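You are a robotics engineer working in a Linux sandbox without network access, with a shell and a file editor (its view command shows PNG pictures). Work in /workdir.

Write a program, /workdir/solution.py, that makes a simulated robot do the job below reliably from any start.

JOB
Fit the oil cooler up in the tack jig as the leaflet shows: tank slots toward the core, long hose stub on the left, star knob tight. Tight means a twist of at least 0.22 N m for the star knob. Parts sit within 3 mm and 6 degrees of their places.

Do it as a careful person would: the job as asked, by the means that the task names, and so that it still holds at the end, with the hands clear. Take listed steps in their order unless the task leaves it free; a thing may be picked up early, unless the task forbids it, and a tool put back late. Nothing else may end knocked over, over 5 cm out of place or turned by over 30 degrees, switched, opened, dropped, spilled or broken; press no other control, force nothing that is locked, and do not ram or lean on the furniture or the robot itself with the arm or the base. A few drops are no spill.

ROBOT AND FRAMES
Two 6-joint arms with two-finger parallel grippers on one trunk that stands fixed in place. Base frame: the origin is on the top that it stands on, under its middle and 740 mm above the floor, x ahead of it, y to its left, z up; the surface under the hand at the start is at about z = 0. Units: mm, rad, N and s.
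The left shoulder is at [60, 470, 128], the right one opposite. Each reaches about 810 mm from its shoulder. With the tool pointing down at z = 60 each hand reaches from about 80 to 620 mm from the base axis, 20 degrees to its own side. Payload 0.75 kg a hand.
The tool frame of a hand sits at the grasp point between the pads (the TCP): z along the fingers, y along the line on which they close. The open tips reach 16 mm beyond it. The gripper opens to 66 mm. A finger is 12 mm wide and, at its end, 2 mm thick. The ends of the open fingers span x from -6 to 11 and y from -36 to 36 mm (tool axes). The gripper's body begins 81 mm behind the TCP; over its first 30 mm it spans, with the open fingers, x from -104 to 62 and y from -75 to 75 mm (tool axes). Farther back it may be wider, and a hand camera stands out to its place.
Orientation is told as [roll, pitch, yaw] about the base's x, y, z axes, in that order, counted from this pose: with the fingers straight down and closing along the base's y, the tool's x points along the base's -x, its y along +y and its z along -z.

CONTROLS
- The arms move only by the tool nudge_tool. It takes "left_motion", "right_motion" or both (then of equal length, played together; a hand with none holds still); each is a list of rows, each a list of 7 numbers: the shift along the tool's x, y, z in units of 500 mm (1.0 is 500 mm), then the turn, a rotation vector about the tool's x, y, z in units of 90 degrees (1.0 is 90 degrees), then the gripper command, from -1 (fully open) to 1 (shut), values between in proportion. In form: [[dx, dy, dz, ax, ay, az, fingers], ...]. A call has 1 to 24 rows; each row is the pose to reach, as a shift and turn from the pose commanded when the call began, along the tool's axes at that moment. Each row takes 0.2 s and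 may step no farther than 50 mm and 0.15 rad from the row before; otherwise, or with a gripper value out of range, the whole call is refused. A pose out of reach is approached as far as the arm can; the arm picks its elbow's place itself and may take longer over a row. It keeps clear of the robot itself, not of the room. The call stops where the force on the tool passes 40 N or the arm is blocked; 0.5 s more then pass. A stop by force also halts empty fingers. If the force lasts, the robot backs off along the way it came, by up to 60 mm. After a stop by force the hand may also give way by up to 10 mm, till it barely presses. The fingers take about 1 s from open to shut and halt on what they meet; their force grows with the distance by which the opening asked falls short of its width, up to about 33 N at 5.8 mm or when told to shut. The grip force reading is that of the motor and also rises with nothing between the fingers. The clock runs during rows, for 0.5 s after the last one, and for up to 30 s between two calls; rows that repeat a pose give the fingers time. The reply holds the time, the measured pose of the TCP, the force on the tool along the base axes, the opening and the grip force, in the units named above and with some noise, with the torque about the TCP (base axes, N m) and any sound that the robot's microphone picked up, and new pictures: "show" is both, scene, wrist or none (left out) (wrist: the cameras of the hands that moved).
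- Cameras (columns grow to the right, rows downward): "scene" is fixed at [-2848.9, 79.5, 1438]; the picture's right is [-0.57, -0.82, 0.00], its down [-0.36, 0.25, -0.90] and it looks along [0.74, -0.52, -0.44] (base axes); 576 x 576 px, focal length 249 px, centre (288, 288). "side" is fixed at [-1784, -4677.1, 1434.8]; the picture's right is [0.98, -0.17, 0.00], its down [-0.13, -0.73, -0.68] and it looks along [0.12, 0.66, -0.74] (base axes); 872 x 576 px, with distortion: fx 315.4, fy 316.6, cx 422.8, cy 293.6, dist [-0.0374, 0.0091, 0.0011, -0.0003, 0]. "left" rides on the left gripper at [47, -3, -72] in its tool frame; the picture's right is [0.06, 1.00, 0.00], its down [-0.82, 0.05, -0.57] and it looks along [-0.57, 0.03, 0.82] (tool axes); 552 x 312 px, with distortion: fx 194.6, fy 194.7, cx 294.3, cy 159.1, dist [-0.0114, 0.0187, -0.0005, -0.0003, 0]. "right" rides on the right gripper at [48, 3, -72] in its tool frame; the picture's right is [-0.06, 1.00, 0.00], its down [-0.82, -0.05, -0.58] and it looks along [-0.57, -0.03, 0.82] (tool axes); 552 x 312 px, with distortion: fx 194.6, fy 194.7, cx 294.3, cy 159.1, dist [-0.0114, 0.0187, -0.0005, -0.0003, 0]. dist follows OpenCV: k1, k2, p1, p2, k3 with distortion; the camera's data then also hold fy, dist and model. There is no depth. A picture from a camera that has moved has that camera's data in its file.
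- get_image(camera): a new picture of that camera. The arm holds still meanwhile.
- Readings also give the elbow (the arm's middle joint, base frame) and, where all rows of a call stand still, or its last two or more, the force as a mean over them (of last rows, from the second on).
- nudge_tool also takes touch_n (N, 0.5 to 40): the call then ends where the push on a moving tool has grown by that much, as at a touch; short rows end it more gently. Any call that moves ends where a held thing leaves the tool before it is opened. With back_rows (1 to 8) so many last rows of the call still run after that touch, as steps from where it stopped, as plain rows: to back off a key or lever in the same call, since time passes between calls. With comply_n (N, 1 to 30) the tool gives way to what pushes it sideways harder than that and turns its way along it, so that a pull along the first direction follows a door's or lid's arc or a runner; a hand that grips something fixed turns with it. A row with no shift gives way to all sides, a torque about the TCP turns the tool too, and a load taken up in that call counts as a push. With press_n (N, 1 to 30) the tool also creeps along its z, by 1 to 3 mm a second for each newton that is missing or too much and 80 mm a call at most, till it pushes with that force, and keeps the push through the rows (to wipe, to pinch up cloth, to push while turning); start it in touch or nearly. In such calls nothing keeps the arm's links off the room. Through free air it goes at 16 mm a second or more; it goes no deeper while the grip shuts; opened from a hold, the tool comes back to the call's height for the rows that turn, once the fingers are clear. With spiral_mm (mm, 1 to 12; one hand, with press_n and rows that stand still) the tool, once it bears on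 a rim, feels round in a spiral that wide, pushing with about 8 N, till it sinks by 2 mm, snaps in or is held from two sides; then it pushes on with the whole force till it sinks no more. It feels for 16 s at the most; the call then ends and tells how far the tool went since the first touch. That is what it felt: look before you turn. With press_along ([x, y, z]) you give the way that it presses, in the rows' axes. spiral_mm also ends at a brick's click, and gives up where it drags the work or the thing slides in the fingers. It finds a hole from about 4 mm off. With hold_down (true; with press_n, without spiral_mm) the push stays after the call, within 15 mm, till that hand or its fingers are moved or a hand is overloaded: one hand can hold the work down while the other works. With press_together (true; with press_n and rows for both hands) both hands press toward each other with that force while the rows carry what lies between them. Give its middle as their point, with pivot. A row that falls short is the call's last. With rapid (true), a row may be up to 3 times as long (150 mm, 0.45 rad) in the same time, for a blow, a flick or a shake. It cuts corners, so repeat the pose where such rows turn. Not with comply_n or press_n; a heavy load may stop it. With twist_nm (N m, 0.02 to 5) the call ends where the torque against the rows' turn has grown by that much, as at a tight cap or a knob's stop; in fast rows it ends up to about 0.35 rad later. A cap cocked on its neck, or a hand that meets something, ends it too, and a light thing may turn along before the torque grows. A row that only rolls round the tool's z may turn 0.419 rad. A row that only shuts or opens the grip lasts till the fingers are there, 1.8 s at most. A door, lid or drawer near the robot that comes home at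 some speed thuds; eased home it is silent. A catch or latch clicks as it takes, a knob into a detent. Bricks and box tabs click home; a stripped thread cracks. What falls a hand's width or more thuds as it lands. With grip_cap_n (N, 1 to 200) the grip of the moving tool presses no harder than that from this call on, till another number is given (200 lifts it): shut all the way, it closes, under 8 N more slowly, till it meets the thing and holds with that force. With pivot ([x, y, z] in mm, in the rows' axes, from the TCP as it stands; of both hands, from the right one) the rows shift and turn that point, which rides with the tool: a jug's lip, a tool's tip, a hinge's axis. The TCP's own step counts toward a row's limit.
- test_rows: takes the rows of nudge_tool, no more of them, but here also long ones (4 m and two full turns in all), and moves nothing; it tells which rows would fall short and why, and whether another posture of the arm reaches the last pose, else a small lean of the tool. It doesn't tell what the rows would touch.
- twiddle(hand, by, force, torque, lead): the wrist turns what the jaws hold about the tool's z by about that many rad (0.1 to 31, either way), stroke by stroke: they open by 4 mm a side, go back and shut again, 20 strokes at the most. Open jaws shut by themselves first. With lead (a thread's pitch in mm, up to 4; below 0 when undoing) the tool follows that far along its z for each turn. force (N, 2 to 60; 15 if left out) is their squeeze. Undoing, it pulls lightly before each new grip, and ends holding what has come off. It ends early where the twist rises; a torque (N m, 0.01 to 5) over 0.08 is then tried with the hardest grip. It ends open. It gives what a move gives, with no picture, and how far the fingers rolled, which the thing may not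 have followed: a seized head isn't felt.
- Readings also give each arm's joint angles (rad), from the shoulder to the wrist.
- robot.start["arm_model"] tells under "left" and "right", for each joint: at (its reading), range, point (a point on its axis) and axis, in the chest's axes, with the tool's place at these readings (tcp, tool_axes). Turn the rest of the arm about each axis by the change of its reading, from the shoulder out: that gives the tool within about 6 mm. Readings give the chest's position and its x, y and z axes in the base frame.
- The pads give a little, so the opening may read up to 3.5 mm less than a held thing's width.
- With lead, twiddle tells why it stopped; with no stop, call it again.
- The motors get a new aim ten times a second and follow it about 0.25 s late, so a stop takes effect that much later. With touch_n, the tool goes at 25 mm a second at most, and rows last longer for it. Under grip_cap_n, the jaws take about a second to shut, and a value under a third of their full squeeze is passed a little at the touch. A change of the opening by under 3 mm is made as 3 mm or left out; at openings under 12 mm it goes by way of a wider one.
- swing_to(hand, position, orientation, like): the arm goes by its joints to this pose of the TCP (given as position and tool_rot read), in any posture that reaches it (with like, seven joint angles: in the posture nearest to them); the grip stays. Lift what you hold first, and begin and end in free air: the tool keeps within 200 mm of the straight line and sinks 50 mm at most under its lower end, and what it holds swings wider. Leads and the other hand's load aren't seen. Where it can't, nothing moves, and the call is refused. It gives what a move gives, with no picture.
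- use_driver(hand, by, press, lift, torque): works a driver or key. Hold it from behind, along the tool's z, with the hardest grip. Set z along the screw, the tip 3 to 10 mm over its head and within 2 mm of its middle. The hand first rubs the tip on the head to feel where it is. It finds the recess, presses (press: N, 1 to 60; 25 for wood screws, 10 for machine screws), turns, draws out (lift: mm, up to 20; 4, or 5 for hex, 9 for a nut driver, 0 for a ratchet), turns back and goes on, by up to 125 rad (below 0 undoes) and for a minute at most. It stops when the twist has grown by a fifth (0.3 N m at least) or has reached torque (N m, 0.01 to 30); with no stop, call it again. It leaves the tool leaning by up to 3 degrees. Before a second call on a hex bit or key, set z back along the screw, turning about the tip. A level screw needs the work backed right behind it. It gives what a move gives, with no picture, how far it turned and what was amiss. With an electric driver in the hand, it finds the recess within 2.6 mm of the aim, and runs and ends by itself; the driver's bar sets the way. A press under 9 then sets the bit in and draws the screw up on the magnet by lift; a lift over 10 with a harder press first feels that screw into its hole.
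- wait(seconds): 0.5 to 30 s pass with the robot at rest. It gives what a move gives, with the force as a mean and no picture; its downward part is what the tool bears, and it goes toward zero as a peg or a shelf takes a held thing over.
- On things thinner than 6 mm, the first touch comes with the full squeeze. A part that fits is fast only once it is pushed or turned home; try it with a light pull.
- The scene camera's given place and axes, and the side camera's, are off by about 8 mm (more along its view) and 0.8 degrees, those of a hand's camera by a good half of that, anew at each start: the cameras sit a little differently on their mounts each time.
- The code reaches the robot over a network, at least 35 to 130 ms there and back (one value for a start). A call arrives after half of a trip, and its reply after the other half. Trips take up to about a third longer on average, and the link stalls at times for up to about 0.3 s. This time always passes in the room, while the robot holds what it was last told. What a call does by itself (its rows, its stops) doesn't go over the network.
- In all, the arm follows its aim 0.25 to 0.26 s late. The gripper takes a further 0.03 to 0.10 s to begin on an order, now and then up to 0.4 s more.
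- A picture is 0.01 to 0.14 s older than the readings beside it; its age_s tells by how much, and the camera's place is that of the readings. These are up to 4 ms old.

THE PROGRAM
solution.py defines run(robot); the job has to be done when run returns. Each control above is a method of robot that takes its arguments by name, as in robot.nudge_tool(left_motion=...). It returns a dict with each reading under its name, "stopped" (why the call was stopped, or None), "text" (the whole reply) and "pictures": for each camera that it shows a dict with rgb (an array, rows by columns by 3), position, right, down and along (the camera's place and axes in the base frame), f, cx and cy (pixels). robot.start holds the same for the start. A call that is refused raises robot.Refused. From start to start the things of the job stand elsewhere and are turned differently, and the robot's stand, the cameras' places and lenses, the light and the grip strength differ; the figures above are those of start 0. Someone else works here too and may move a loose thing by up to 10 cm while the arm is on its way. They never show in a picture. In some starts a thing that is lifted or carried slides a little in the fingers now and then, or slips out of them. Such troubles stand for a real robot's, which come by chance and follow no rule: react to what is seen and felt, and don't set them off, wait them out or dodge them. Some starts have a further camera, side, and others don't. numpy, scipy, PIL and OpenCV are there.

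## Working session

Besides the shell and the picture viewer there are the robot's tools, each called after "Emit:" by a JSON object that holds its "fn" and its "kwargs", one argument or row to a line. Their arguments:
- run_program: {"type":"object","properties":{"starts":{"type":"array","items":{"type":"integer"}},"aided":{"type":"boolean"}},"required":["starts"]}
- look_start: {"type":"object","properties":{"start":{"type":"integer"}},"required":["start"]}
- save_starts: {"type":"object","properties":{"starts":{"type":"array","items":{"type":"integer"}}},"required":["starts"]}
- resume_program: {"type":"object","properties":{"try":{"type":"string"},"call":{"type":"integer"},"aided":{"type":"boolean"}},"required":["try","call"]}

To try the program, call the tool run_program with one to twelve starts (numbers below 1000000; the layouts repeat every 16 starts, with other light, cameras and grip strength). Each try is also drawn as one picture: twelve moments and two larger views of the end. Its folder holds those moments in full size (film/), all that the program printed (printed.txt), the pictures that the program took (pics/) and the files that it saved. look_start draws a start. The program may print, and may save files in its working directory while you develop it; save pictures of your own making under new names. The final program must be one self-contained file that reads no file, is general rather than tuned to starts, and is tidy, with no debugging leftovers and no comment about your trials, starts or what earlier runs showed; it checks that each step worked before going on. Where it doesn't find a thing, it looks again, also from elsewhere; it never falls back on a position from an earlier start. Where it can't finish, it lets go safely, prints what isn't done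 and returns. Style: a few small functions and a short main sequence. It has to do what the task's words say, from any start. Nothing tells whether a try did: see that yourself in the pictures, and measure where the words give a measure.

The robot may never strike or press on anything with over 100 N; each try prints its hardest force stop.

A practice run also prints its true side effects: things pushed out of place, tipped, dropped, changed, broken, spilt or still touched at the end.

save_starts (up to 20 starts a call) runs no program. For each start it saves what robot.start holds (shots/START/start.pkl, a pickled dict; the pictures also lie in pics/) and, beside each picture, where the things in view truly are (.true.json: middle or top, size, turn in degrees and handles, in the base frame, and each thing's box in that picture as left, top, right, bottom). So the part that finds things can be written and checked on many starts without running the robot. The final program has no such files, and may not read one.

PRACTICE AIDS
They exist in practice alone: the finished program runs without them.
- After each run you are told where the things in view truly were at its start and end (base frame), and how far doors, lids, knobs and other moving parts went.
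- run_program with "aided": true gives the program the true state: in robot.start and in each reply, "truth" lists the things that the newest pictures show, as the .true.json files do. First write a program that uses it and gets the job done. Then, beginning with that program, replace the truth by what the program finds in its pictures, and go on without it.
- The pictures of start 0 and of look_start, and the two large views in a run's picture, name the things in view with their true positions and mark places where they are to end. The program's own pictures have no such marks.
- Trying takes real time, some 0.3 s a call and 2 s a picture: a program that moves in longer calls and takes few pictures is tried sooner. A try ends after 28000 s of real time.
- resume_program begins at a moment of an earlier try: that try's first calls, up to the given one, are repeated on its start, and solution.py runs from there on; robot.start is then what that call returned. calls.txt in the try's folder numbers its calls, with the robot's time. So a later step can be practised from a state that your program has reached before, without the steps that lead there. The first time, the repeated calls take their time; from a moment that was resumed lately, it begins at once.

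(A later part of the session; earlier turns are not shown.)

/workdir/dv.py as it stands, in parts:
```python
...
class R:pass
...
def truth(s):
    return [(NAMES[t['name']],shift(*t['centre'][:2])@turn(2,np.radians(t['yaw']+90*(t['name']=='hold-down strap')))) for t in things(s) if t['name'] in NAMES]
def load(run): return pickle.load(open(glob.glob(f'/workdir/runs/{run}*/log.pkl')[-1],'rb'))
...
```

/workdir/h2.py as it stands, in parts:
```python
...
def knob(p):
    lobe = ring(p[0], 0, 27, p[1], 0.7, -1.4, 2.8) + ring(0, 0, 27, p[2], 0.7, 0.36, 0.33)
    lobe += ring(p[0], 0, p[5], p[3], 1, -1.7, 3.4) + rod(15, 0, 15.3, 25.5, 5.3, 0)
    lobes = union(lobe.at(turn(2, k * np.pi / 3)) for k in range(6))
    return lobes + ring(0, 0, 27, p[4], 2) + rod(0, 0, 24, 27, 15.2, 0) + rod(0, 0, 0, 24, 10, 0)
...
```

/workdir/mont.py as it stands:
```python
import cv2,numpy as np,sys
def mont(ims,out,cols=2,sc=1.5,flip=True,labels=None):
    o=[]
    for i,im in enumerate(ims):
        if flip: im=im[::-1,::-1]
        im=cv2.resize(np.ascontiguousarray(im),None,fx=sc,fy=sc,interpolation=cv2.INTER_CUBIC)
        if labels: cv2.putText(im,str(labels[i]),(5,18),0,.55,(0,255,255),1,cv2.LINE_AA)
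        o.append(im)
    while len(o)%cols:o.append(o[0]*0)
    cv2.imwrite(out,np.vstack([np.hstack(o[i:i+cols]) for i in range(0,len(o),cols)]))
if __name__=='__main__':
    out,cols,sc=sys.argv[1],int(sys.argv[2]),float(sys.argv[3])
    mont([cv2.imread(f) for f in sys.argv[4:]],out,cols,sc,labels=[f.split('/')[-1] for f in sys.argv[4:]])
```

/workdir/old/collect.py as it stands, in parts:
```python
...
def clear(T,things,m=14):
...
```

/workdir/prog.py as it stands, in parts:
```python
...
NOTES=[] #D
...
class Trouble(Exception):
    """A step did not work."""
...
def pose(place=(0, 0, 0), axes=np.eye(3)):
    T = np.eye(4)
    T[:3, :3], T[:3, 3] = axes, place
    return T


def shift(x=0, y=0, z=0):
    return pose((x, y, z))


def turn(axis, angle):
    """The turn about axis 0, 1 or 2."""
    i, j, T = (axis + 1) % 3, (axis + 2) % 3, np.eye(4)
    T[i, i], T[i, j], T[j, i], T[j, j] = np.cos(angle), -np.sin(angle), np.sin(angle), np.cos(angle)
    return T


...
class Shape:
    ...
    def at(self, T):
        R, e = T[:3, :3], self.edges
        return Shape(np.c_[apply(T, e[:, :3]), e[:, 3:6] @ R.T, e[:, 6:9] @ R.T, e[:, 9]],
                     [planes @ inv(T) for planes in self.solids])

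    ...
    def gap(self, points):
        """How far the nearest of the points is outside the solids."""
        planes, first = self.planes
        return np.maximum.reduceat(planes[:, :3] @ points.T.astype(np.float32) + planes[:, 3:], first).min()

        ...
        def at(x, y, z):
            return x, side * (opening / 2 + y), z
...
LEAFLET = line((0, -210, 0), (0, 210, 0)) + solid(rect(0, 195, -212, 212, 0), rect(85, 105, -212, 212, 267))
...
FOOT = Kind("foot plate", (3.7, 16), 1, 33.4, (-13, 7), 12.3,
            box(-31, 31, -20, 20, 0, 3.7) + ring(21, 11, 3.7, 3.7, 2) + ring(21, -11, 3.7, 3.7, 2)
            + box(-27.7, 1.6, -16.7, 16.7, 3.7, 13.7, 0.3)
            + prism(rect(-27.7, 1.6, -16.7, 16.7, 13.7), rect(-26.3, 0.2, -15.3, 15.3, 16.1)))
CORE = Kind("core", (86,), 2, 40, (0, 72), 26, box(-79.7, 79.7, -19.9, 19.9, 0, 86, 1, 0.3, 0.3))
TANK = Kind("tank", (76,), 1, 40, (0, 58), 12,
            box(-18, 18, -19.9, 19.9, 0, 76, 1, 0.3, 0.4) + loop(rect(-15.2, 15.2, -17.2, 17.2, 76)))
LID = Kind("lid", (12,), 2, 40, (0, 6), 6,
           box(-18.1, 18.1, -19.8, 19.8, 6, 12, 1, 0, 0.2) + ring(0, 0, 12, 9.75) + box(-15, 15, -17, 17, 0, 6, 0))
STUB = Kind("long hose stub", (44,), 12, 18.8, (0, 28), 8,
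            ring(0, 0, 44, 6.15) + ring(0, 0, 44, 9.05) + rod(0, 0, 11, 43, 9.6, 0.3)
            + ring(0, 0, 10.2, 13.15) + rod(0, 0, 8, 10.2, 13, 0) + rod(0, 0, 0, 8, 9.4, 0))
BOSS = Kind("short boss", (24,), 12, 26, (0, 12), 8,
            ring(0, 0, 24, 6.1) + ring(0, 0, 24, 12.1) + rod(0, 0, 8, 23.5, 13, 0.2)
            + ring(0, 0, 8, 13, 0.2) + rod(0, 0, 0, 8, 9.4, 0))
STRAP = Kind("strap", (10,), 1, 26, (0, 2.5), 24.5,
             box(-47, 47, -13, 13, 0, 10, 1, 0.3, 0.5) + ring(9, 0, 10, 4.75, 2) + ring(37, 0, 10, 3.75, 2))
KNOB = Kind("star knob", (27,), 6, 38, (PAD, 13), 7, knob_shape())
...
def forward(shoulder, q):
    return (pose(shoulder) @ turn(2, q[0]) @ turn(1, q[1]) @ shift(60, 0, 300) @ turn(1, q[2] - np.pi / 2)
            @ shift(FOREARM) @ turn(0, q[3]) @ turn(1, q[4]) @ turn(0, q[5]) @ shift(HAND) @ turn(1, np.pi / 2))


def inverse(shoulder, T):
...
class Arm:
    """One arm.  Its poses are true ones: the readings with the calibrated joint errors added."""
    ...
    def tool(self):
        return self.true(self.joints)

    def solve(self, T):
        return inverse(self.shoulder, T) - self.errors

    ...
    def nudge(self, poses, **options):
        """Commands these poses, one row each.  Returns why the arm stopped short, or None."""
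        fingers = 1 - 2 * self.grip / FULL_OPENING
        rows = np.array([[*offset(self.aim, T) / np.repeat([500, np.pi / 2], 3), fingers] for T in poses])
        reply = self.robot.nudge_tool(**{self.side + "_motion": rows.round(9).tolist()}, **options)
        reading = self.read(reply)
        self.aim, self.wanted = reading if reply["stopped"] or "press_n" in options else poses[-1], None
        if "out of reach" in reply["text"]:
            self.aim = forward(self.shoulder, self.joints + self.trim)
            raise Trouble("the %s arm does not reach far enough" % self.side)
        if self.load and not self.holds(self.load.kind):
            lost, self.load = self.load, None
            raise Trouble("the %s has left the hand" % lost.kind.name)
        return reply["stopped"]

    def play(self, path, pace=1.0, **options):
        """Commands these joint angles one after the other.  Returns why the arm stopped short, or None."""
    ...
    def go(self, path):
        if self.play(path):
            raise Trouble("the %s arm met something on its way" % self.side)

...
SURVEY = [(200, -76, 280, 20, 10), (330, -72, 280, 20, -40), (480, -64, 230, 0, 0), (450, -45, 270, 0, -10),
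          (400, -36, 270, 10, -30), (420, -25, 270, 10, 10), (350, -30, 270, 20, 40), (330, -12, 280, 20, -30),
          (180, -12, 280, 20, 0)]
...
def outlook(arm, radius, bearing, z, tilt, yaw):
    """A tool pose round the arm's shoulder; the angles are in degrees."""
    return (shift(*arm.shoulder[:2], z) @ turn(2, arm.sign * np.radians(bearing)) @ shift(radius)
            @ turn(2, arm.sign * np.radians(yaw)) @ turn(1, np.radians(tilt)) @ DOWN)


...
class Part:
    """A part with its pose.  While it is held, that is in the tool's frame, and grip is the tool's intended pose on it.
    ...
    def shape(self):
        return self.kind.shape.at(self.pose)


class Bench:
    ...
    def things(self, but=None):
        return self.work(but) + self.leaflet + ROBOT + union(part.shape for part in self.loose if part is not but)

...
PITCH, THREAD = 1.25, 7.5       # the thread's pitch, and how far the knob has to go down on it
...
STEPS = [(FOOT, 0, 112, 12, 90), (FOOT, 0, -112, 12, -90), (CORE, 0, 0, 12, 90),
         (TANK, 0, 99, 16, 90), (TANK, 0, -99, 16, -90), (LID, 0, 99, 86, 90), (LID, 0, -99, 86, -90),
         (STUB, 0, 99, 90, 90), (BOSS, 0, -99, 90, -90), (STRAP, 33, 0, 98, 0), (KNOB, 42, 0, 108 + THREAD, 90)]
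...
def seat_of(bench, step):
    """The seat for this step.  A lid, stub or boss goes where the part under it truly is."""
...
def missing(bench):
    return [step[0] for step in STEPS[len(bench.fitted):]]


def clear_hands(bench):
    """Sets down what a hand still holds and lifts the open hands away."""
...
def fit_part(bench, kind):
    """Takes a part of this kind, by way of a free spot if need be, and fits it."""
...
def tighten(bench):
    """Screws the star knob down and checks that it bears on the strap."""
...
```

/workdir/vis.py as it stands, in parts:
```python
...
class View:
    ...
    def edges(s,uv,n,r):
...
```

```bash
cd /workdir && cat src/e_plan.py src/f_actions.py src/g_main.py
```

```text
# ---------------------------------------------------------------- choosing the hand and the grip

# spin: a turn that leaves the part alike.  grip: the tool's pose on the part.  goal: where the part is set down.
Plan = namedtuple("Plan", "cost arm part spin grip goal")
PLAY = 14.0         # by how much the fingers open wider than the part
RELAY = 40          # the cost of setting a part down and taking it again


def grip_pose(kind, side=0.0, tilt=0.0, along=0.0):
    """The tool's pose in the part's frame.  With no side turn, the camera is toward the part's x."""
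    return (shift(kind.grip[0] + along, 0, kind.grip[1] + abs(tilt) / 15) @ turn(2, np.pi + side)
            @ turn(1, np.radians(tilt)) @ DOWN @ shift(-PAD, 0, -TIP))


def lift_for(kind):
    """How far above its grip the hand has its fingertips well clear of the part."""
    return kind.levels[-1] - kind.grip[1] + 20


def strain(arm, T):
    """How awkward this pose is for the arm: stretched, wound up or tilted.  It cannot reach across the trunk."""
    q = arm.solve(T)
    if not arm.reaches(T) or (arm.sign * q[0] < -1.43 and norm(T[:2, 3] - arm.shoulder[:2]) > 420):
        return np.inf
    return 30 * max(1.1 - q[2], 0) + abs(q[5]) + np.degrees(np.arccos(min(-T[2, 2], 1))) / 2


def cramp(arm, T, rise, opening, obstacles):
    """How cramped the hand is while it comes down to T."""
    poses, points = [shift(z=z) @ T for z in np.linspace(0, rise, 3)], hand_points(opening)
    if not all(map(arm.reaches, poses)) or apply(T, points)[:, 2].min() < -1:
        return np.inf
    gap = min(obstacles.gap(apply(P, points)) for P in poses)
    return 30 / gap if gap > 2 else np.inf


def pick_cost(arm, kind, T, obstacles):
    """The cost of taking a part with the hand at T.  A grip that has been tried before costs more."""
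    again = sum(apart(T, P) < 15 and norm(T[:3, :3] - P[:3, :3]) < 0.2 for P in arm.tried)
    return strain(arm, T) + cramp(arm, T, lift_for(kind), kind.width + PLAY + 3, obstacles) + 10 * again ** 2


def cheapest_first(options):
    return sorted((option for option in options if option[0] < np.inf), key=lambda option: option[0])


def seat_grips(bench, kind, seat):
    """The hands and grips with which a part of this kind can be set on the seat, each with its cost."""
    tilts, places = (0,) if kind is KNOB else (0, -12, 12), (24, -24) if kind is CORE else (0,)
    grips, obstacles = [grip_pose(kind, 0, *choice) for choice in product(tilts, places)], bench.things()
    return cheapest_first(
        (2 * strain(arm, seat @ grip) + 2 * cramp(arm, seat @ grip, kind.depth + 20, kind.width + 6, obstacles), arm, grip)
        for arm, grip in product(bench.arms, grips))


def direct_plans(part, seat, grips, obstacles):
    for (cost, arm, grip), k in product(grips, range(part.kind.turns)):
        spin = turn(2, 2 * np.pi * k / part.kind.turns)
        cost += pick_cost(arm, part.kind, part.pose @ spin @ grip, obstacles) + apart(part.pose, seat) / 30
        yield Plan(cost, arm, part, spin, grip, seat)


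def free_spot(bench, kind, hands, near, obstacles):
    """The handiest pose beside the jig in which each of the arms, with its grip, can hold a part; or None."""
    spots = [bench.jig @ shift(x, y) @ turn(2, k * np.pi / 4)
             for x, y, k in product((-130, -95, 140, 175, 210), np.arange(-240, 241, 40), range(8))]
    costs = [sum(strain(arm, T @ grip) for arm, grip in hands) + apart(T, near) / 30 for T in spots]
    for _, T in cheapest_first(zip(costs, spots)):
        if obstacles.gap(apply(T, kind.shape.edges[:, :3])) > 25 and all(
                cramp(arm, T @ grip, 70, kind.width + PLAY, obstacles) < 3 for arm, grip in hands):
            return T
    return None


def relay_plans(bench, part, seat, seat_grip):
    """The way to set the part down on a free spot from which it can be taken straight to the seat."""
    kind, obstacles = part.kind, bench.things(part)
    sides = max(kind.turns, 2 if kind is CORE or kind is STRAP else 4)
    grips = [grip_pose(kind, 2 * np.pi * k / sides, tilt) for k in range(sides) for tilt in (0, -15, 15, -28, 28, -40, 40)]
    picks = [(pick_cost(arm, kind, part.pose @ grip, obstacles), arm, grip) for arm, grip in product(bench.arms, grips)]
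    for cost, arm, grip in cheapest_first(picks):
        T = free_spot(bench, kind, [(arm, grip), seat_grip[1:]], seat, obstacles)
        if T is not None:
            return [Plan(cost + seat_grip[0] + RELAY, arm, part, np.eye(4), grip, T)]
    return []


def choose(bench, kind, seat):
    """The cheapest way to bring a part of this kind to the seat, or else to a spot on the way."""
    grips, parts = seat_grips(bench, kind, seat), [part for part in bench.loose if part.kind is kind]
    parts = [part for part in parts if part.pose[2, 3] > ON_JIG] or parts
    plans = cheapest_first(plan for part in parts for plan in direct_plans(part, seat, grips, bench.things(part)))
    if grips and all(plan.cost > grips[0][0] + RELAY for plan in plans):
        plans += [plan for part in parts for plan in relay_plans(bench, part, seat, grips[0])]
    if not plans:
        raise Trouble(("no hand can take the %s" if parts else "the %s is not found") % kind.name)
    return cheapest_first(plans)[0]


# ---------------------------------------------------------------- taking and setting down

# How far a pose may be from the one that is expected.
IN_HAND = 2.5, 0.25, 2.5, 0.004, 0.05, 0.004
SLID = 7, 0.25, 7, 0.004, 0.15, 0.004
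IN_SEAT = 1.5, 1.5, 1.5, 0.02, 0.02, 0.02
CAMERA = 2, 2, 2, 0.006, 0.006, 0.006
HOVER = 5.0


def find(view, kind, expected, spread, others):
    """A part's fit near the expected pose.  A round part keeps the turn that it had."""
    fit = locate(view, kind.shape, expected, spread, others)
    return fit._replace(pose=fit.pose @ turn(2, -offset(expected, fit.pose)[5] * (kind.turns > 6)))


def park(bench, arm):
    home = outlook(arm, *SURVEY[-1])
    if apart(arm.tool, home) > 40 or arm.tool[2, 3] < home[2, 3] - 40:
        arm.go([*arm.route(home, bench.things()), arm.solve(home) + arm.trim])


def travel(bench, arm, T):
    park(bench, bench.arms[arm is bench.arms[0]])
    arm.settle(T, arm.route(T, bench.things()))
    note('  route',arm.last_route) #D


def spot(bench, view, part):
    """Checks that a part lies where it was seen, and corrects its pose."""
    yaw = 5 / norm(part.kind.shape.corners[0, :2])
    fit = find(view, part.kind, part.pose, (4, 4, 2, 0.008, 0.008, yaw), bench.things(part))
    note('spot',part.kind.name,view.arm.side,'q',fit.quality,round(fit.seen),'moved',dg(offset(part.pose,fit.pose)),'at',fit.pose[:3,3],true_pose(fit.pose)) #D
    shown(view,(part.kind.shape,fit.pose,bench.things(part))) #D
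    if fit.quality < 0.3 or apart(fit.pose, part.pose) > 10:
        raise Trouble("the %s is not where it was seen" % part.kind.name)
    part.pose = fit.pose


def stripes(view, T, x, bottom):
    """How strongly a tank's wall at x shows the slots' stripes, from this height up."""
    y, z = np.meshgrid(np.arange(-9, 10, 3.0), np.arange(bottom, 62, 1.5))
    profile = np.log(view.sample(view.pixels(apply(T, np.dstack([np.full_like(y, x), y, z])))).mean((1, 2)) + 10)
    profile -= np.polyval(np.polyfit(z[:, 0], profile, 2), z[:, 0])
    return abs(np.mean(np.exp(2j * np.pi * z[:, 0] / 12) * profile))


def read_slots(bench, tank):
    """Looks at a tank's near wall and into it at its far wall, and turns its model so that the slots are at -x."""
    options, obstacles = [], bench.things()
    for arm, spin in product(bench.arms, (np.eye(4), turn(2, np.pi))):
        wanted = level(tank.pose) @ spin @ shift(55, 0, 130) @ turn(2, np.pi) @ DOWN
        T = arm.raised(wanted, 130)
        options.append((strain(arm, T) + cramp(arm, T, 10, FULL_OPENING, obstacles) + apart(T, wanted), arm, spin, T))
    if not cheapest_first(options):
        raise Trouble("no hand can look at the tank")
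    _, arm, spin, T = cheapest_first(options)[0]
    tank.pose, arm.grip = tank.pose @ spin, FULL_OPENING
    travel(bench, arm, T)
    view = arm.look()
    spot(bench, view, tank)
    near, far = stripes(view, tank.pose, 18.3, 14), stripes(view, tank.pose, -15.3, 38)
    tank.pose, tank.sure = tank.pose @ turn(2, np.pi * (near > far)), True
    note('SLOTS',near,far,'yaw',np.degrees(heading(tank.pose)),true_pose(tank.pose)) #D


def close_on(bench, arm, part, grip):
    """Looks at the part from above, comes down round it and closes the fingers on it."""
    kind, lift = part.kind, lift_for(part.kind)
    arm.grip, arm.tried = kind.width + PLAY, arm.tried + [part.pose @ grip]
    travel(bench, arm, shift(z=lift) @ part.pose @ grip)
    for _ in range(3):
        spot(bench, arm.look(), part)
        above = shift(z=lift) @ part.pose @ grip
        note('  err',dg(offset(above,arm.tool)),'trim',(arm.trim*1000).round()) #D
        if norm(offset(above, arm.tool)[:3]) < 2.5:
            break
        arm.settle(above)
    short = arm.sink(above, lift, 4)
    if 1.5 < short < 9:
        short = arm.sink(part.pose @ grip, short, 4)
    note('  down err',dg(offset(part.pose@grip,arm.tool))) #D
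    if short > 4:
        raise Trouble("the fingers do not get down beside the " + kind.name)
    arm.set_grip(0)
    note('  width',arm.opening,kind.width) #D
    if not arm.holds(kind):
        raise Trouble("the fingers did not close on the " + kind.name)


def take(bench, plan):
    arm, part = plan.arm, plan.part
    part.pose = part.pose @ plan.spin
    close_on(bench, arm, part, plan.grip)
    bench.loose.remove(part)
    part.pose, part.grip, arm.load = inv(arm.tool) @ part.pose, plan.grip, part


def check_load(arm):
    """Takes a picture and finds in it how the part sits in the hand, where it can slide along the fingers' faces."""
    view, load = arm.look(), arm.load
    shape = load.kind.shape.at(inv(load.grip))
    expected = arm.tool @ motion(offset(inv(load.pose), load.grip) * (1, 0, 1, 0, 1, 0))
    fit, slid = refine([view], shape, expected, expected, IN_HAND), locate(view, shape, expected, SLID)
    note('  held q',fit.quality,slid.quality,round(fit.seen),dg(offset(expected,(slid if slid.quality>fit.quality+.04 else fit).pose)),'w',arm.opening) #D
    load.pose = inv(arm.tool) @ (slid if slid.quality > fit.quality + 0.04 else fit).pose @ inv(load.grip)
    return view


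def observe(bench, arm):
    """The held part's true pose, from a picture of it and of the jig."""
    view = check_load(arm)
    scene = sight(view, bench.work(), CAMERA, arm.load.shape.at(arm.tool))
    NOTES[-1]+=' scene q %.2f %d %s'%(scene.quality,scene.seen,dg(offset(arm.tool,scene.pose@inv(arm.mount)))) #D
    shown(view,(arm.load.kind.shape,arm.tool@arm.load.pose),(bench.work(),view.camera@inv(scene.pose),arm.load.shape.at(arm.tool))) #D
    est(bench,arm.load.kind,scene.pose@inv(arm.mount)@arm.load.pose) #D
    if scene.quality < 0.28:
        raise Trouble("the jig is not where it was seen")
    return scene.pose @ inv(arm.mount) @ arm.load.pose


def let_go(arm, kind):
    arm.load = None
    arm.rise(-1, -1)
    arm.set_grip(kind.width + 9)
    arm.rise(10, 20, *[lift_for(kind) + 5] * 3)


def put_down(bench, arm, T):
    part, above = arm.load, shift(z=12) @ T
    travel(bench, arm, shift(z=12) @ above @ inv(part.pose))
    check_load(arm)
    arm.settle(above @ inv(part.pose))
    arm.sink(above @ inv(part.pose), 15, 3.2)
    part.pose = level(arm.tool @ part.pose)
    bench.loose.append(part)
    let_go(arm, part.kind)


def align(bench, arm, target):
    """Moves the held part to the target, looking after each move.  Returns the hand's pose for that."""
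    for moves in range(6):
        seen = observe(bench, arm)
        error, T = offset(target, seen), arm.tool @ arm.load.pose @ inv(seen) @ target @ inv(arm.load.pose)
        if moves: note('align',arm.load.kind.name,dg(error),'trim',(arm.trim*1000).round()) #D
        if moves == 5 or (norm(error[:2]) < 0.9 and abs(error[2]) < 2.5 and norm(error[3:]) < 0.025):
            return T
        arm.settle(T)


def misfit(kind, seat, T):
    """How far a part at T is out of its seat: beside it, or above it with the highest corner of its foot."""
    return max(apart(seat, T), apply(inv(seat) @ T, kind.shape.corners * (1, 1, 0))[:, 2].max())


def insert(bench, arm, seat):
    """Sets the held part into its seat and returns its pose there."""
    kind = arm.load.kind
    height = kind.depth + HOVER
    travel(bench, arm, seat @ shift(16 * (kind is TANK), 0, height + 15) @ inv(arm.load.pose))
    for _ in range(3):
        arm.sink(align(bench, arm, seat @ shift(z=height)), height + 3.5, 2.6)
        seen = observe(bench, arm)
        note('SEATED',kind.name,dg(offset(seat,seen)),misfit(kind,seat,seen),true_pose(seen)) #D
        if misfit(kind, seat, seen) > 2.2:
            arm.feel_in()
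            seen = observe(bench, arm)
            note('FELT',kind.name,dg(offset(seat,seen)),misfit(kind,seat,seen),true_pose(seen)) #D
        if misfit(kind, seat, seen) < 3:
            return seen
        arm.rise(*np.linspace(0, height + 10, 6))
    raise Trouble("the %s does not go into its seat" % kind.name)


def inspect(bench, arm, part):
    """Corrects the pose of a part that the hand has just left.  Returns whether it is still seen there."""
    view = arm.look()
    view.camera = sight(view, bench.work(part), CAMERA, part.shape).pose
    fit = find(view, part.kind, part.pose, IN_SEAT, bench.work(part))
    shown(view,(part.kind.shape,fit.pose,bench.work(part)),(bench.work(part),np.eye(4),part.kind.shape.at(fit.pose))) #D
    part.pose = fit.pose
    part.q = fit.quality #D
    return fit.quality > 0.2


# ---------------------------------------------------------------- the star knob

PITCH, THREAD = 1.25, 7.5       # the thread's pitch, and how far the knob has to go down on it
TIGHT = 0.45                    # as the wrist reads it, with its own friction


def stroke(arm, course):
    """Rolls the hand along the course, and on in small steps once the twist rises.  Returns whether it is tight."""
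    if arm.play([course(2.6)], 1.6, twist_nm=0.15):
        for _ in range(20):
            arm.play([course(inverse(arm.shoulder, arm.aim)[5] + 0.04)] * 2)
            note('   tighten',arm.joints[5],arm.twist) #D
            if arm.twist > TIGHT or arm.joints[5] > 2.9:
                break
    return arm.twist > TIGHT


def screw_down(arm, knob, grip):
    """Turns the knob, which the fingers hold on the stud, stroke by stroke till it is tight."""
    start, turned = knob.pose, -arm.joints[5]

    def course(roll):
        drop = min(PITCH * (turned + roll) / (2 * np.pi) + 1.5, THREAD)
        return np.r_[(arm.solve(shift(z=-drop) @ start @ grip) + arm.trim)[:5], roll]

    for _ in range(12):
        tight, roll = stroke(arm, course), arm.joints[5]
        angle = turned + roll
        knob.pose = shift(z=-min(PITCH * angle / (2 * np.pi), THREAD)) @ start @ turn(2, -angle)
        note('turned',angle,'twist',arm.twist,'w',arm.opening,arm.tool[:3,3],true_pose(arm.tool)) #D
        if not arm.holds(KNOB):
            raise Trouble("the fingers have slipped off the star knob")
        if tight:
            return
        arm.play([course(roll)])
        arm.set_grip(KNOB.width + PLAY + 4)
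        back = np.pi / 3 * ((roll + 2.7) // (np.pi / 3))
        turned += back
        arm.play([course(roll - back)], 2.5)
        arm.set_grip(0)
    raise Trouble("the star knob does not get tight")


# ---------------------------------------------------------------- the job

# The leaflet's steps: each part with its seat's place and turn on the jig.  The knob's is at the thread's start.
STEPS = [(FOOT, 0, 112, 12, 90), (FOOT, 0, -112, 12, -90), (CORE, 0, 0, 12, 90),
         (TANK, 0, 99, 16, 90), (TANK, 0, -99, 16, -90), (LID, 0, 99, 86, 90), (LID, 0, -99, 86, -90),
         (STUB, 0, 99, 90, 90), (BOSS, 0, -99, 90, -90), (STRAP, 33, 0, 98, 0), (KNOB, 42, 0, 108 + THREAD, 90)]
ATTEMPTS = 10


def seat_of(bench, step):
    """The seat for this step.  A lid, stub or boss goes where the part under it truly is."""
    kind, x, y, z, yaw = STEPS[step]
    seat = bench.jig @ shift(x, y, z) @ turn(2, np.radians(yaw))
    if kind is LID or kind is STUB or kind is BOSS:
        below = bench.fitted[step - 2]
        seat[:2, 3] = (below.pose @ shift(z=below.kind.levels[-1]))[:2, 3]
    return seat


def missing(bench):
    return [step[0] for step in STEPS[len(bench.fitted):]]


def clear_hands(bench):
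    """Sets down what a hand still holds and lifts the open hands away."""
    for arm in bench.arms:
        if arm.load:
            T = free_spot(bench, arm.load.kind, [(arm, inv(arm.load.pose))], arm.tool, bench.things())
            if T is None:
                raise Trouble("there is no room for the " + arm.load.kind.name)
            put_down(bench, arm, T)
        if arm.grip == 0:
            arm.rise(0, 0)
            arm.set_grip(arm.opening + 9)
        park(bench, arm)


def look_round(bench, variation):
    """Finds the jig and the loose parts."""
    views = [view for arm in bench.arms for view in bench.survey(arm, variation)]
    if bench.jig is None:
        bench.get_bearings(views)
    else:
        bench.follow_jig(views)
    bench.find_parts(views, missing(bench))


def fit_part(bench, kind):
    """Takes a part of this kind, by way of a free spot if need be, and fits it."""
    seat = seat_of(bench, len(bench.fitted))
    for tank in [part for part in bench.loose if part.kind is kind and not part.sure]:
        read_slots(bench, tank)
    for _ in range(3):
        plan = choose(bench, kind, seat)
        note('PLAN',kind.name,plan.arm.side,plan.cost,'tilt %.0f'%np.degrees(np.arcsin(-plan.grip[2,0])),plan.goal[:3,3]) #D
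        take(bench, plan)
        if plan.goal is seat:
            break
        put_down(bench, plan.arm, plan.goal)
    else:
        raise Trouble("no hand can bring the %s to the jig" % kind.name)
    part = plan.part
    part.pose = insert(bench, plan.arm, seat)
    let_go(plan.arm, kind)
    seen = inspect(bench, plan.arm, part)
    note('FINAL',kind.name,'q',part.q,dg(offset(seat,part.pose)),misfit(kind,seat,part.pose),true_pose(part.pose)) #D
    if not seen or misfit(kind, seat, part.pose) > 3.5:
        bench.loose += [part] * seen
        raise Trouble("the %s has not stayed in its seat" % kind.name)
    bench.fitted.append(part)


def tighten(bench):
    """Screws the star knob down and checks that it bears on the strap."""
    knob, grip = bench.fitted[-1], grip_pose(KNOB)
    arm = min(bench.arms, key=lambda arm: norm(arm.shoulder - knob.pose[:3, 3]))
    upright = shift(z=knob.pose[2, 3]) @ level(knob.pose)
    knob.pose = min((upright @ turn(2, k * np.pi / 3) for k in range(6)), key=lambda T: abs(arm.solve(T @ grip)[5] + 2.2))
    close_on(bench, arm, knob, grip)
    screw_down(arm, knob, grip)
    let_go(arm, KNOB)
    seen = inspect(bench, arm, knob)
    note('FINAL','tight q',knob.q,dg(offset(seat_of(bench,-1)@shift(z=-THREAD),knob.pose)),true_pose(knob.pose)) #D
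    if not seen or knob.pose[2, 3] > seat_of(bench, -1)[2, 3] - THREAD / 2:
        raise Trouble("the star knob is not down on the strap")


def run(robot):
    bench, tight = Bench(robot), False
    for attempt in range(ATTEMPTS + 1):
        try:
            clear_hands(bench)
            if tight or attempt == ATTEMPTS:
                break
            look_round(bench, attempt)
            for kind in missing(bench):
                fit_part(bench, kind)
            tighten(bench)
            tight = True
        except (Trouble, robot.Refused) as trouble:
            print("Trouble: %s." % trouble)
            note('TROUBLE',trouble) #D
    undone = ["fitting the " + kind.name for kind in missing(bench)] + ["tightening the star knob"]
    print("The oil cooler is fitted up and the star knob is tight." if tight else "Not done: %s." % ", ".join(undone))
```

```bash
cd /workdir && ls && cat build.py x_all.py devtail.py t5.py && cat dv.py && ls runs* tries* 2>/dev/null | head -50
```

```text
__pycache__
ba.py
build.py
crop.py
devtail.py
dv.py
est.py
h1.py
h2.py
hd.py
kin.py
mont.py
mv.py
old
pics
prog.py
runs
shapes.py
shots
show.py
sm.py
solution.py
src
start0
t1.py
t10.py
t11.py
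t2.py
t3.py
t4.py
t5.py
t6.py
t7.py
t8.py
t9.py
tmp
vis.py
x_a.py
x_all.py
x_k.py
x_spiral.py
x_survey.py
import glob,sys
src=''.join(open(f).read() for f in sorted(glob.glob('/workdir/src/*.py')))
open('/workdir/prog.py','w').write(src)
blob=''
if len(sys.argv)>2:
    import pickle,base64,zlib
    blob='BLOB=%r\n'%base64.b64encode(zlib.compress(pickle.dumps(pickle.load(open(glob.glob('/workdir/runs/%s*/states.pkl'%sys.argv[2])[0],'rb'))[int(sys.argv[3])])))
if len(sys.argv)>1:
    if sys.argv[1]=='final': open('/workdir/solution.py','w').write(''.join(l for l in src.splitlines(True) if not l.rstrip().endswith('#D')))
    else: open('/workdir/solution.py','w').write(src+'\n\n'+open('/workdir/devtail.py').read()+blob+open(sys.argv[1]).read())
run=dev(run)
import pickle,time,traceback,os
np.set_printoptions(suppress=True,linewidth=200,precision=2)
LOG=[]
class Spy:
    def __init__(s,r): s.r=r;s.start=r.start;s.Refused=r.Refused;LOG.append(('start',{},s.slim(r.start)))
    def slim(s,o): return {k:({c:p for c,p in v.items() if c in('left','right')} if k=='pictures' and v else v) for k,v in o.items()}
    def __getattr__(s,n):
        f=getattr(s.r,n)
        def g(**k):
            o=f(**k);LOG.append((n,k,s.slim(o)))
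            extra=[l for l in o['text'].split('\n') if l and not l.startswith(('t:','left_','right_','chest','left joints','right joints','head pan','truth'))]
            if (extra and n!='get_image') or o['stopped']: note('   [%d %s]'%(len(LOG)-1,n),o['stopped'],extra)
            return o
        return g
def shown(view,*items):
    im=cv2.resize(view.image.clip(0,255).astype(np.uint8)[...,::-1],None,fx=2,fy=2,interpolation=cv2.INTER_CUBIC)
    for k,it in enumerate(items):
        _,uv,_,_=view.visible(it[0],it[1],it[2] if len(it)>2 else Shape())
        for u in (uv+.5)*2-.5: cv2.circle(im,(int(u[0]*16),int(u[1]*16)),10,[(0,255,0),(255,0,255),(255,255,0),(0,255,255)][k%4],-1,cv2.LINE_8,4)
    cv2.imwrite('v%03d.jpg'%(len(LOG)-1),im)
_note=note
def note(*a): _note('#%d'%(len(LOG)-1),*a)
def true_pose(T):
    t=LOG[-1][2].get('truth') or []
    t=t['things'] if isinstance(t,dict) else t
    if not t: return ''
    t=min(t,key=lambda t:norm(np.array(t['centre'][:2])-T[:2,3]));return (t['name'],t['centre'],t['yaw'])
def dev(f):
    def run(robot):
        try: f(Spy(robot))
        except Exception: traceback.print_exc(file=__import__('sys').stdout)
        finally:
            pickle.dump(LOG,open('log.pkl','wb'));open('notes.txt','w').write('\n'.join(NOTES)+'\n')
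            print('t',LOG[-1][2].get('t'),'calls',len(LOG),'cpu %.0f'%time.process_time())
    return run
def restore(robot,blob):
    import base64,zlib
    d=pickle.loads(zlib.decompress(base64.b64decode(blob)));b=Bench.__new__(Bench);b.arms=[]
    for x in d['arms']:
        a=Arm.__new__(Arm);a.__dict__.update(x);a.robot=robot;b.arms.append(a)
    K={k.name:k for k in(FOOT,CORE,TANK,LID,STUB,BOSS,STRAP,KNOB)}
    def part(n,T,r): p=Part(K[n],T);p.sure=r;return p
    for a in b.arms: a.load=a.load and part(*a.load)
    b.jig=d['jig'];b.leaflet=Shape(*d['leaflet']);b.loose=[part(*p) for p in d['loose']];b.fitted=[part(*p) for p in d['fitted']]
    return b
def est(b,kind,T):
    t=LOG[-1][2].get('truth') or []
    if not t: return
    J=shift(248.5,50) if b.jig[0,3]>225 else shift(198.5,100);T=J@inv(b.jig)@T@shift(z=kind.levels[-1]/2)
    t=min(t,key=lambda t:norm(np.array(t['centre'])-T[:3,3]));NOTES[-1]+=' EST %s %s'%(kind.name.split()[-1],(T[:3,:3].T@(T[:3,3]-t['centre'])).round(1))
from dv import *
KINDS={'core':CORE,'strap':STRAP,'foot plate':FOOT,'tank':TANK,'lid':LID,'hose stub':STUB,'boss':BOSS,'star knob':KNOB}
def S(x,y,z,a): return shift(x,y,z)@turn(2,np.radians(a))
STEPS=[(FOOT,S(0,112,12,90)),(FOOT,S(0,-112,12,-90)),(CORE,S(0,0,12,90)),(TANK,S(0,99,16,90)),(TANK,S(0,-99,16,-90)),(LID,S(0,99,86,90)),(LID,S(0,-99,86,-90)),(STUB,S(0,99,90,90)),(BOSS,S(0,-99,90,-90)),(STRAP,S(33,0,98,0)),(KNOB,S(42,0,115.5,90))]
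EXTRA={3:[('lid',170,250,0)]}
for s in map(int,sys.argv[1:]):
    r=R();r.start=pickle.load(open(f'shots/{s}/start.pkl','rb'));b=Bench(r);T=things(s)
    j=[t for t in T if t['name']=='tack jig'];b.jig=shift(j[0]['centre'][0]-22.5,j[0]['centre'][1])
    for t in T:
        if t['name']=='leaflet': b.leaflet=LEAFLET.at(shift(*t['centre'][:2])@turn(2,np.radians(t['yaw']+90))@shift(-93))
    b.loose=[Part(KINDS[k],X) for k,X in truth(s)];out=[];t0=time.time()
    for kind,seat in STEPS:
        seat=b.jig@seat;o=kind.name.split()[-1][:4] if kind is not FOOT else 'foot'
        if any(p.kind is kind for p in b.loose):
          for i in range(3):
            try:p=choose(b,kind,seat)
            except Trouble as e: o+=' FAIL(%d)'%len(seat_grips(b,kind,seat));break
            tilt=np.degrees(np.arcsin(-p.grip[2,0]));o+=':'+p.arm.side[0]+'%d'%p.cost+('%+d'%round(tilt) if abs(tilt)>1 else '')
            if p.goal is seat: b.loose.remove(p.part);break
            p.part.pose=p.goal;o+='(%d,%d)'%tuple(p.goal[:2,3])
        else:o+=' n/a'
        b.fitted.append(Part(kind,seat));out.append(o)
    print(s,*out,'%.0fs'%(time.time()-t0))
import sys;sys.path.insert(0,'/workdir')
from prog import *
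import pickle,time,json,glob
from mont import mont
np.set_printoptions(suppress=True,linewidth=200,precision=2)
class R:pass
def drawn(view,items,sc=2,box=None,mask=True):
    im=view.image.clip(0,255).astype(np.uint8)[...,::-1].copy()
    if mask: im[view.free==0]=im[view.free==0]//2+np.uint8([50,0,0])
    im=cv2.resize(im,None,fx=sc,fy=sc,interpolation=cv2.INTER_CUBIC)
    for k,it in enumerate(items):
        _,uv,_,_=view.visible(it[0],it[1],it[2] if len(it)>2 else Shape())
        for u in (uv+.5)*sc-.5: cv2.circle(im,(int(u[0]*16),int(u[1]*16)),12,[(0,255,0),(255,0,255),(255,255,0),(0,255,255)][k%4],-1,cv2.LINE_8,4)
    if box is not None: im=im[int(box[2]*sc):int(box[3]*sc),int(box[0]*sc):int(box[1]*sc)]
    return im
NAMES={'small core':'core','hold-down strap':'strap','foot plate':'foot plate','slotted tank':'tank','tank lid':'lid','long hose stub':'hose stub','short threaded boss':'boss','star knob':'star knob'}
def things(s):
    D={}
    for ss in (s%16,):
      for f in glob.glob(f'/workdir/shots/{ss}/pics/*.true.json'):
        for t in json.load(open(f))['things']: D[(t['name'],*t['centre'])]=t
    return list(D.values())
def truth(s):
    return [(NAMES[t['name']],shift(*t['centre'][:2])@turn(2,np.radians(t['yaw']+90*(t['name']=='hold-down strap')))) for t in things(s) if t['name'] in NAMES]
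def load(run): return pickle.load(open(glob.glob(f'/workdir/runs/{run}*/log.pkl')[-1],'rb'))
class Replay:
    def __init__(s,run): s.log=load(run);s.start=s.log[0][2];s.i=0;s.Refused=Exception
    def __getattr__(s,n):
        def f(**k):
            s.i+=1
            if s.i>=len(s.log) or s.log[s.i][0]!=n: raise EOFError(s.i)
            return s.log[s.i][2]
        return f
def logged_truth(log):
    D={}
    for n,k,o in log:
        t=o.get('truth') or []
        for t in (t['things'] if isinstance(t,dict) else t):
            if t['name'] in NAMES: D[(t['name'],*t['centre'])]=t
    return [(NAMES[t['name']],shift(*t['centre'][:2])@turn(2,np.radians(t['yaw']+90*(t['name']=='hold-down strap')))) for t in D.values()]
runs:
002_start1
003_start0
004_start0
004_start3
005_start3
006_start3
007_start3
009_start15
010_start17
010_start22
010_start5
010_start8
010_start9
011_start1
012_start1
013_start1
014_start1
015_start10
015_start2
015_start4
015_start5
015_start6
015_start7
016_start6
017_start4
018_start5
```

```bash
cd /workdir && cat t10.py sm.py est.py; ls shots | head -30; cat shots/0/pics/*right*.true.json | head -c 2500
```

```text
# replays a run with its own code; stores in-hand views with truth, and the state at every call
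import sys,importlib.util,glob,pickle,os,numpy as np
sys.path.insert(0,'/workdir')
from dv import Replay
run=glob.glob('/workdir/runs/%s*'%sys.argv[1])[0]
sp=importlib.util.spec_from_file_location('sol',run+'/solution.py');m=importlib.util.module_from_spec(sp);sp.loader.exec_module(m)
os.makedirs('/workdir/tmp/'+sys.argv[1],exist_ok=True);os.chdir('/workdir/tmp/'+sys.argv[1]);S={};H=[];G={}
def pt(p): return p and (p.kind.name,p.pose,p.sure)
def state(b): return pickle.loads(pickle.dumps(dict(arms=[{k:(pt(v) if k=='load' else v) for k,v in a.__dict__.items() if k!='robot'} for a in b.arms],jig=b.jig,leaflet=(b.leaflet.edges,b.leaflet.solids),loose=[pt(p) for p in b.loose],fitted=[pt(p) for p in b.fitted])))
def hook(name,after=False):
    old=getattr(m,name)
    def f(b,*a):
        if name=='take': G['grip']=a[0].grip
        if not after: S[len(m.LOG)-1]=state(b)
        if name=='observe': before=a[0].load.pose
        r=old(b,*a)
        if after: S[len(m.LOG)-1]=state(b)
        if name=='observe': H.append(dict(n=len(m.LOG)-1,side=a[0].side,before=before,seen=r,grip=G['grip'],state=S[len(m.LOG)-1]))
        return r
    setattr(m,name,f)
for n in ('choose','take','travel','insert'): hook(n)
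hook('observe',True);m.shown=lambda *a:0
m.run(Replay(sys.argv[1]));pickle.dump(S,open(run+'/states.pkl','wb'));pickle.dump(H,open(run+'/held.pkl','wb'));print(len(S),len(H))
import sys,glob,re,numpy as np
# summary of runs
for run in sorted(sum([glob.glob('/workdir/runs/%s*'%a) for a in sys.argv[1:]],[])):
    try:L=open(run+'/notes.txt').read().split('\n')
    except Exception as e: print(run,e);continue
    out=[];al=se=0
    for l in L:
        w=l.split()
        if len(w)<2:continue
        if w[1]=='align':al+=1
        elif w[1]=='SEATED':se+=1
        elif w[1]=='PLAN' and l.rstrip().endswith(' 0.  ]') :out.append('~')
        elif w[1]=='FINAL':
            m=re.search(r'FINAL (.*) q (\S+) \[(.*?)\]',l);e=np.array(m[3].split(),float)
            out.append('%s%d/%d(%.1f)'%(m[1].split()[-1][:4],al,se,np.linalg.norm(e[:3])));al=se=0
        elif w[1]=='TROUBLE':out.append('\n   !!'+l+'\n  ')
        elif 'nudge_tool]' in l and 'torque grew' not in l:out.append('\n   '+l[:170]+'\n  ')
    print(run.split('/')[-1],*out)
import glob,re,sys,numpy as np,collections
np.set_printoptions(suppress=True,precision=1,linewidth=200)
for run in sorted(sum([glob.glob('/workdir/runs/%s*'%a) for a in sys.argv[1:]],[])):
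    D=collections.OrderedDict();side=''
    for l in open(run+'/notes.txt'):
        m=re.search(r'PLAN .* (left|right) ',l)
        if m: side=m[1][0]
        m=re.search(r'EST (\w+) \[(.*?)\]',l)
        if m:
            e=np.array(m[2].split(),float)
            if abs(e).max()<6: D.setdefault(m[1]+':'+side,[]).append(e)
    print(run[-10:],*['%s%s'%(k,np.median(v,0)) for k,v in D.items()])
0
1
10
11
12
13
14
15
2
3
4
5
6
7
8
9
{"time_s": 0.0, "things": [{"name": "small core", "centre": [516.0, 384.0, 43.0], "size": [160.0, 40.0, 86.0], "yaw": 76.0, "tilt": 0, "foot_top_z": [0.0, 86.0]}, {"name": "hold-down strap", "centre": [471.0, -207.0, 5.0], "size": [26.0, 94.0, 10.0], "yaw": -119.0, "tilt": 0, "foot_top_z": [0.0, 10.0], "box": [208, 169, 221, 205]}, {"name": "foot plate", "centre": [246.0, 264.0, 8.0], "size": [62.0, 40.0, 16.0], "yaw": 83.0, "tilt": 0, "foot_top_z": [0.0, 16.0], "box": [501, -15, 584, 14]}, {"name": "slotted tank", "centre": [428.0, 387.0, 38.0], "size": [36.0, 40.0, 76.0], "yaw": -21.0, "tilt": 0, "foot_top_z": [0.0, 76.0], "box": [538, 112, 590, 154]}, {"name": "tank lid", "centre": [481.0, 98.0, 6.0], "size": [36.0, 40.0, 12.0], "yaw": 107.0, "tilt": 0, "foot_top_z": [0.0, 12.0], "box": [357, 166, 373, 187]}, {"name": "slotted tank", "centre": [342.0, -149.0, 38.0], "size": [36.0, 40.0, 76.0], "yaw": 43.0, "tilt": 0, "foot_top_z": [0.0, 76.0], "box": [176, 102, 231, 143]}, {"name": "tank lid", "centre": [413.0, -71.0, 6.0], "size": [36.0, 40.0, 12.0], "yaw": -164.0, "tilt": 0, "foot_top_z": [0.0, 12.0], "box": [257, 141, 288, 167]}, {"name": "long hose stub", "centre": [261.0, 409.0, 22.0], "size": [26.0, 26.0, 44.0], "yaw": 125.0, "tilt": 0, "foot_top_z": [0.0, 44.0]}, {"name": "short threaded boss", "centre": [483.0, -329.0, 12.0], "size":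 [26.0, 26.0, 24.0], "yaw": -110.0, "tilt": 0, "foot_top_z": [0.0, 24.0]}, {"name": "star knob", "centre": [261.0, -250.0, 14.0], "size": [42.0, 38.0, 27.0], "yaw": -150.0, "tilt": 0, "foot_top_z": [0.0, 27.0], "box": [86, 55, 130, 92]}, {"name": "tack jig", "centre": [271.0, 50.0, 61.0], "size": [310.0, 135.0, 122.0], "yaw": -90.0, "tilt": 0, "foot_top_z": [0.0, 122.0], "box": [206, -5, 493, 121]}, {"name": "leaflet", "centre": [701.0, 68.0, 133.0], "size": [420.0, 193.0, 265.0], "yaw": -89.0, "tilt": 0, "foot_top_z": [0.0, 265.0], "box": [258, 208, 464, 321]}]}
```

```bash
cd /workdir && python3 build.py && cat > t12.py <<'E'
# offline kinematic test: planner + routes, no vision
from dv import *
import prog
KINDS={'core':CORE,'strap':STRAP,'foot plate':FOOT,'tank':TANK,'lid':LID,'hose stub':STUB,'boss':BOSS,'star knob':KNOB}
def nudge(s,poses,**o):
    for T in poses:
        q=inverse(s.shoulder,T)
        if norm(forward(s.shoulder,q)-T)>1: raise Trouble('out of reach')
    s.aim=poses[-1];s.joints=inverse(s.shoulder,s.aim)-s.trim;s.rows=getattr(s,'rows',0)+len(poses)
    s.opening=s.grip if s.grip else s.want
Arm.nudge=nudge
Arm.look=lambda s:None
prog.spot=lambda *a:None
prog.stripes=lambda v,T,x,b:x<0
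prog.check_load=lambda a:None
prog.observe=lambda b,a:a.tool@a.load.pose
prog.inspect=lambda b,a,p:setattr(p,'q',1.) or True
prog.true_pose=lambda T:''
oc=prog.close_on
def close_on(b,a,p,g): a.want=p.kind.width;oc(b,a,p,g)
prog.close_on=close_on
def sink(s,T,d,st):
    s.play([s.solve(shift(z=-z)@T)+s.trim for z in np.linspace(0,d-3.5*bool(s.load),4)]);return 0
Arm.sink=sink
Arm.lead=lambda s,T:np.zeros(6)
def screw(arm,knob,grip):
    knob.pose=shift(z=-THREAD)@knob.pose
prog.screw_down=screw
trials=int(sys.argv[1])
for s in map(int,sys.argv[2:]):
  for trial in range(trials):
    rng=np.random.default_rng(100*s+trial)
    r=R();r.start=pickle.load(open(f'shots/{s}/start.pkl','rb'));b=Bench(r);T=things(s)
    j=[t for t in T if t['name']=='tack jig'];b.jig=shift(j[0]['centre'][0]-22.5,j[0]['centre'][1])
    for t in T:
        if t['name']=='leaflet': b.leaflet=LEAFLET.at(shift(*t['centre'][:2])@turn(2,np.radians(t['yaw']+90))@shift(-93))
    b.loose=[Part(KINDS[k],X) for k,X in truth(s)];t0=time.time()
    want=Counter(k[0].name for k in STEPS)-Counter(p.kind.name for p in b.loose)
    for n in want.elements():
        k=[k for k in KINDS.values() if k.name==n][0]
        while 1:
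            X=shift(rng.uniform(150,450),rng.uniform(-300,400))@turn(2,rng.uniform(0,7))
            if b.things().gap(k.shape.at(X).edges[:,:3])>30 and norm(X[:2,3])>200:break
        b.loose.append(Part(k,X))
    if trial:
      for p in b.loose:
        if rng.random()<.35:
          for _ in range(50):
            a=rng.uniform(0,7);X=shift(*rng.uniform(30,100)*np.r_[np.cos(a),np.sin(a)])@p.pose@turn(2,rng.uniform(-.6,.6))
            if b.things(p).gap(p.kind.shape.at(X).edges[:,:3])>15: p.pose=X;break
    for a in b.arms: a.go([a.solve(outlook(a,*SURVEY[-1]))+a.trim])
    NOTES.clear();bad=[]
    for kind in missing(b):
        try: fit_part(b,kind)
        except Trouble as e:
            bad.append('%s: %s %s'%(kind.name,e,[p.pose[:2,3].round().tolist() for p in b.loose if p.kind is kind]))
            for a in b.arms: a.load=None;a.grip=66;a.go([a.solve(outlook(a,*SURVEY[-1]))+a.trim])
            b.fitted.append(Part(kind,seat_of(b,len(b.fitted))))
            q=[p for p in b.loose if p.kind is kind]
            if q and len(q)>sum(k is kind for k in missing(b)): b.loose.remove(q[0])
    try: tighten(b);clear_hands(b)
    except Trouble as e: bad.append('end '+str(e))
    N=[n for n in NOTES if isinstance(n,str)]
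    routes=[eval(n.split('route ')[1].replace('np.int64','')) for n in N if 'route' in n]
    print(s,trial,'relays',sum('PLAN' in n for n in N)-11,'maxcost',max(float(n.split(' tilt')[0].split()[-1]) for n in N if 'PLAN' in n),'tight routes',sum(r[0]==1 for r in routes),'zmax',max(r[1] for r in routes),'rows',sum(a.rows for a in b.arms),'%.0fs'%(time.time()-t0),*bad,flush=True)
E
(python3 t12.py 1 0 1 2 3 4 5 6 7 > tmp/a.txt 2>&1 & python3 t12.py 1 8 9 10 11 12 13 14 15 > tmp/b.txt 2>&1; wait); cat tmp/a.txt tmp/b.txt
```

```text
Still running in the background as job /tmp/bash_jobs.1000/0c90818e68ec (pid 4331).
```

```bash
cd /workdir && cat tmp/a.txt tmp/b.txt; ps aux | grep t12 | head
```

```text
0 0 relays 1 maxcost 61.0 tight routes 0 zmax 245 rows 1258 141s
1 0 relays 1 maxcost 58.21 tight routes 0 zmax 245 rows 1267 125s
2 0 relays 1 maxcost 62.35 tight routes 2 zmax 245 rows 1310 178s
8 0 relays 2 maxcost 65.77 tight routes 0 zmax 245 rows 1429 155s
9 0 relays 3 maxcost 64.44 tight routes 0 zmax 245 rows 1491 151s
10 0 relays 4 maxcost 61.17 tight routes 0 zmax 245 rows 1608 179s
agent     4359  0.0  0.0   4320  2672 ?        S    12:08   0:00 grep t12
```

```bash
cd /workdir && pkill -f t12.py; export OMP_NUM_THREADS=1 OPENBLAS_NUM_THREADS=1; timeout 500 python3 -m cProfile -s cumtime t12.py 1 1 | head -45
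```

```text
1 0 relays 1 maxcost 58.21 tight routes 0 zmax 245 rows 1267 52s
         3382490 function calls (3367225 primitive calls) in 53.763 seconds

   Ordered by: cumulative time

   ncalls  tottime  percall  cumtime  percall filename:lineno(function)
    380/1    0.012    0.000   53.765   53.765 {built-in method builtins.exec}
        1    0.002    0.002   53.765   53.765 t12.py:1(<module>)
       11    0.002    0.000   50.156    4.560 prog.py:1144(fit_part)
     3490   11.838    0.003   40.561    0.012 prog.py:110(gap)
       27    0.011    0.000   39.946    1.479 prog.py:891(travel)
       36    0.038    0.001   37.312    1.036 prog.py:588(route)
1190/1163    0.018    0.000   36.897    0.032 {built-in method builtins.all}
     2907    0.142    0.000   36.091    0.012 prog.py:597(<genexpr>)
     3490   28.091    0.008   28.091    0.008 {method 'reduceat' of 'numpy.ufunc' objects}
       11    0.001    0.000   22.672    2.061 prog.py:1024(insert)
       13    0.000    0.000   15.347    1.181 t12.py:20(close_on)
       13    0.002    0.000   15.347    1.181 prog.py:935(close_on)
       12    0.001    0.000   14.341    1.195 prog.py:959(take)
       12    0.004    0.000    8.823    0.735 prog.py:857(choose)
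      383    0.036    0.000    6.485    0.017 prog.py:797(cramp)
27141/27135    0.025    0.000    6.066    0.000 {built-in method builtins.min}
      956    0.014    0.000    6.039    0.006 prog.py:802(<genexpr>)
      101    0.120    0.001    4.974    0.049 prog.py:516(play)
      119    0.002    0.000    4.840    0.041 {built-in method builtins.sorted}
       46    0.000    0.000    4.840    0.105 prog.py:812(cheapest_first)
      541    0.004    0.000    4.837    0.009 prog.py:813(<genexpr>)
      278    0.010    0.000    4.395    0.016 prog.py:806(pick_cost)
       56    0.011    0.000    4.337    0.077 __init__.py:1(<module>)
       76    0.002    0.000    4.321    0.057 prog.py:531(go)
        2    0.005    0.003    3.911    1.955 prog.py:844(relay_plans)
       29    0.004    0.000    3.765    0.130 prog.py:885(park)
       39    0.005    0.000    3.412    0.087 prog.py:546(settle)
      178    0.005    0.000    3.282    0.018 prog.py:861(<genexpr>)
      181    0.013    0.000    3.196    0.018 prog.py:825(direct_plans)
    13756    0.943    0.000    3.028    0.000 prog.py:445(inverse)
    11897    0.805    0.000    2.909    0.000 prog.py:440(forward)
    12244    0.056    0.000    2.729    0.000 prog.py:485(solve)
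        4    0.032    0.008    2.652    0.663 prog.py:832(free_spot)
   127130    1.602    0.000    2.354    0.000 prog.py:40(turn)
     5972    0.621    0.000    2.347    0.000 prog.py:52(offset)
     2556    0.022    0.000    2.179    0.001 {built-in method builtins.sum}
     4516    0.043    0.000    2.049    0.000 prog.py:789(strain)
        1    0.000    0.000    1.936    1.936 prog.py:997(put_down)
     6240    0.034    0.000    1.822    0.000 prog.py:836(<genexpr>)
```

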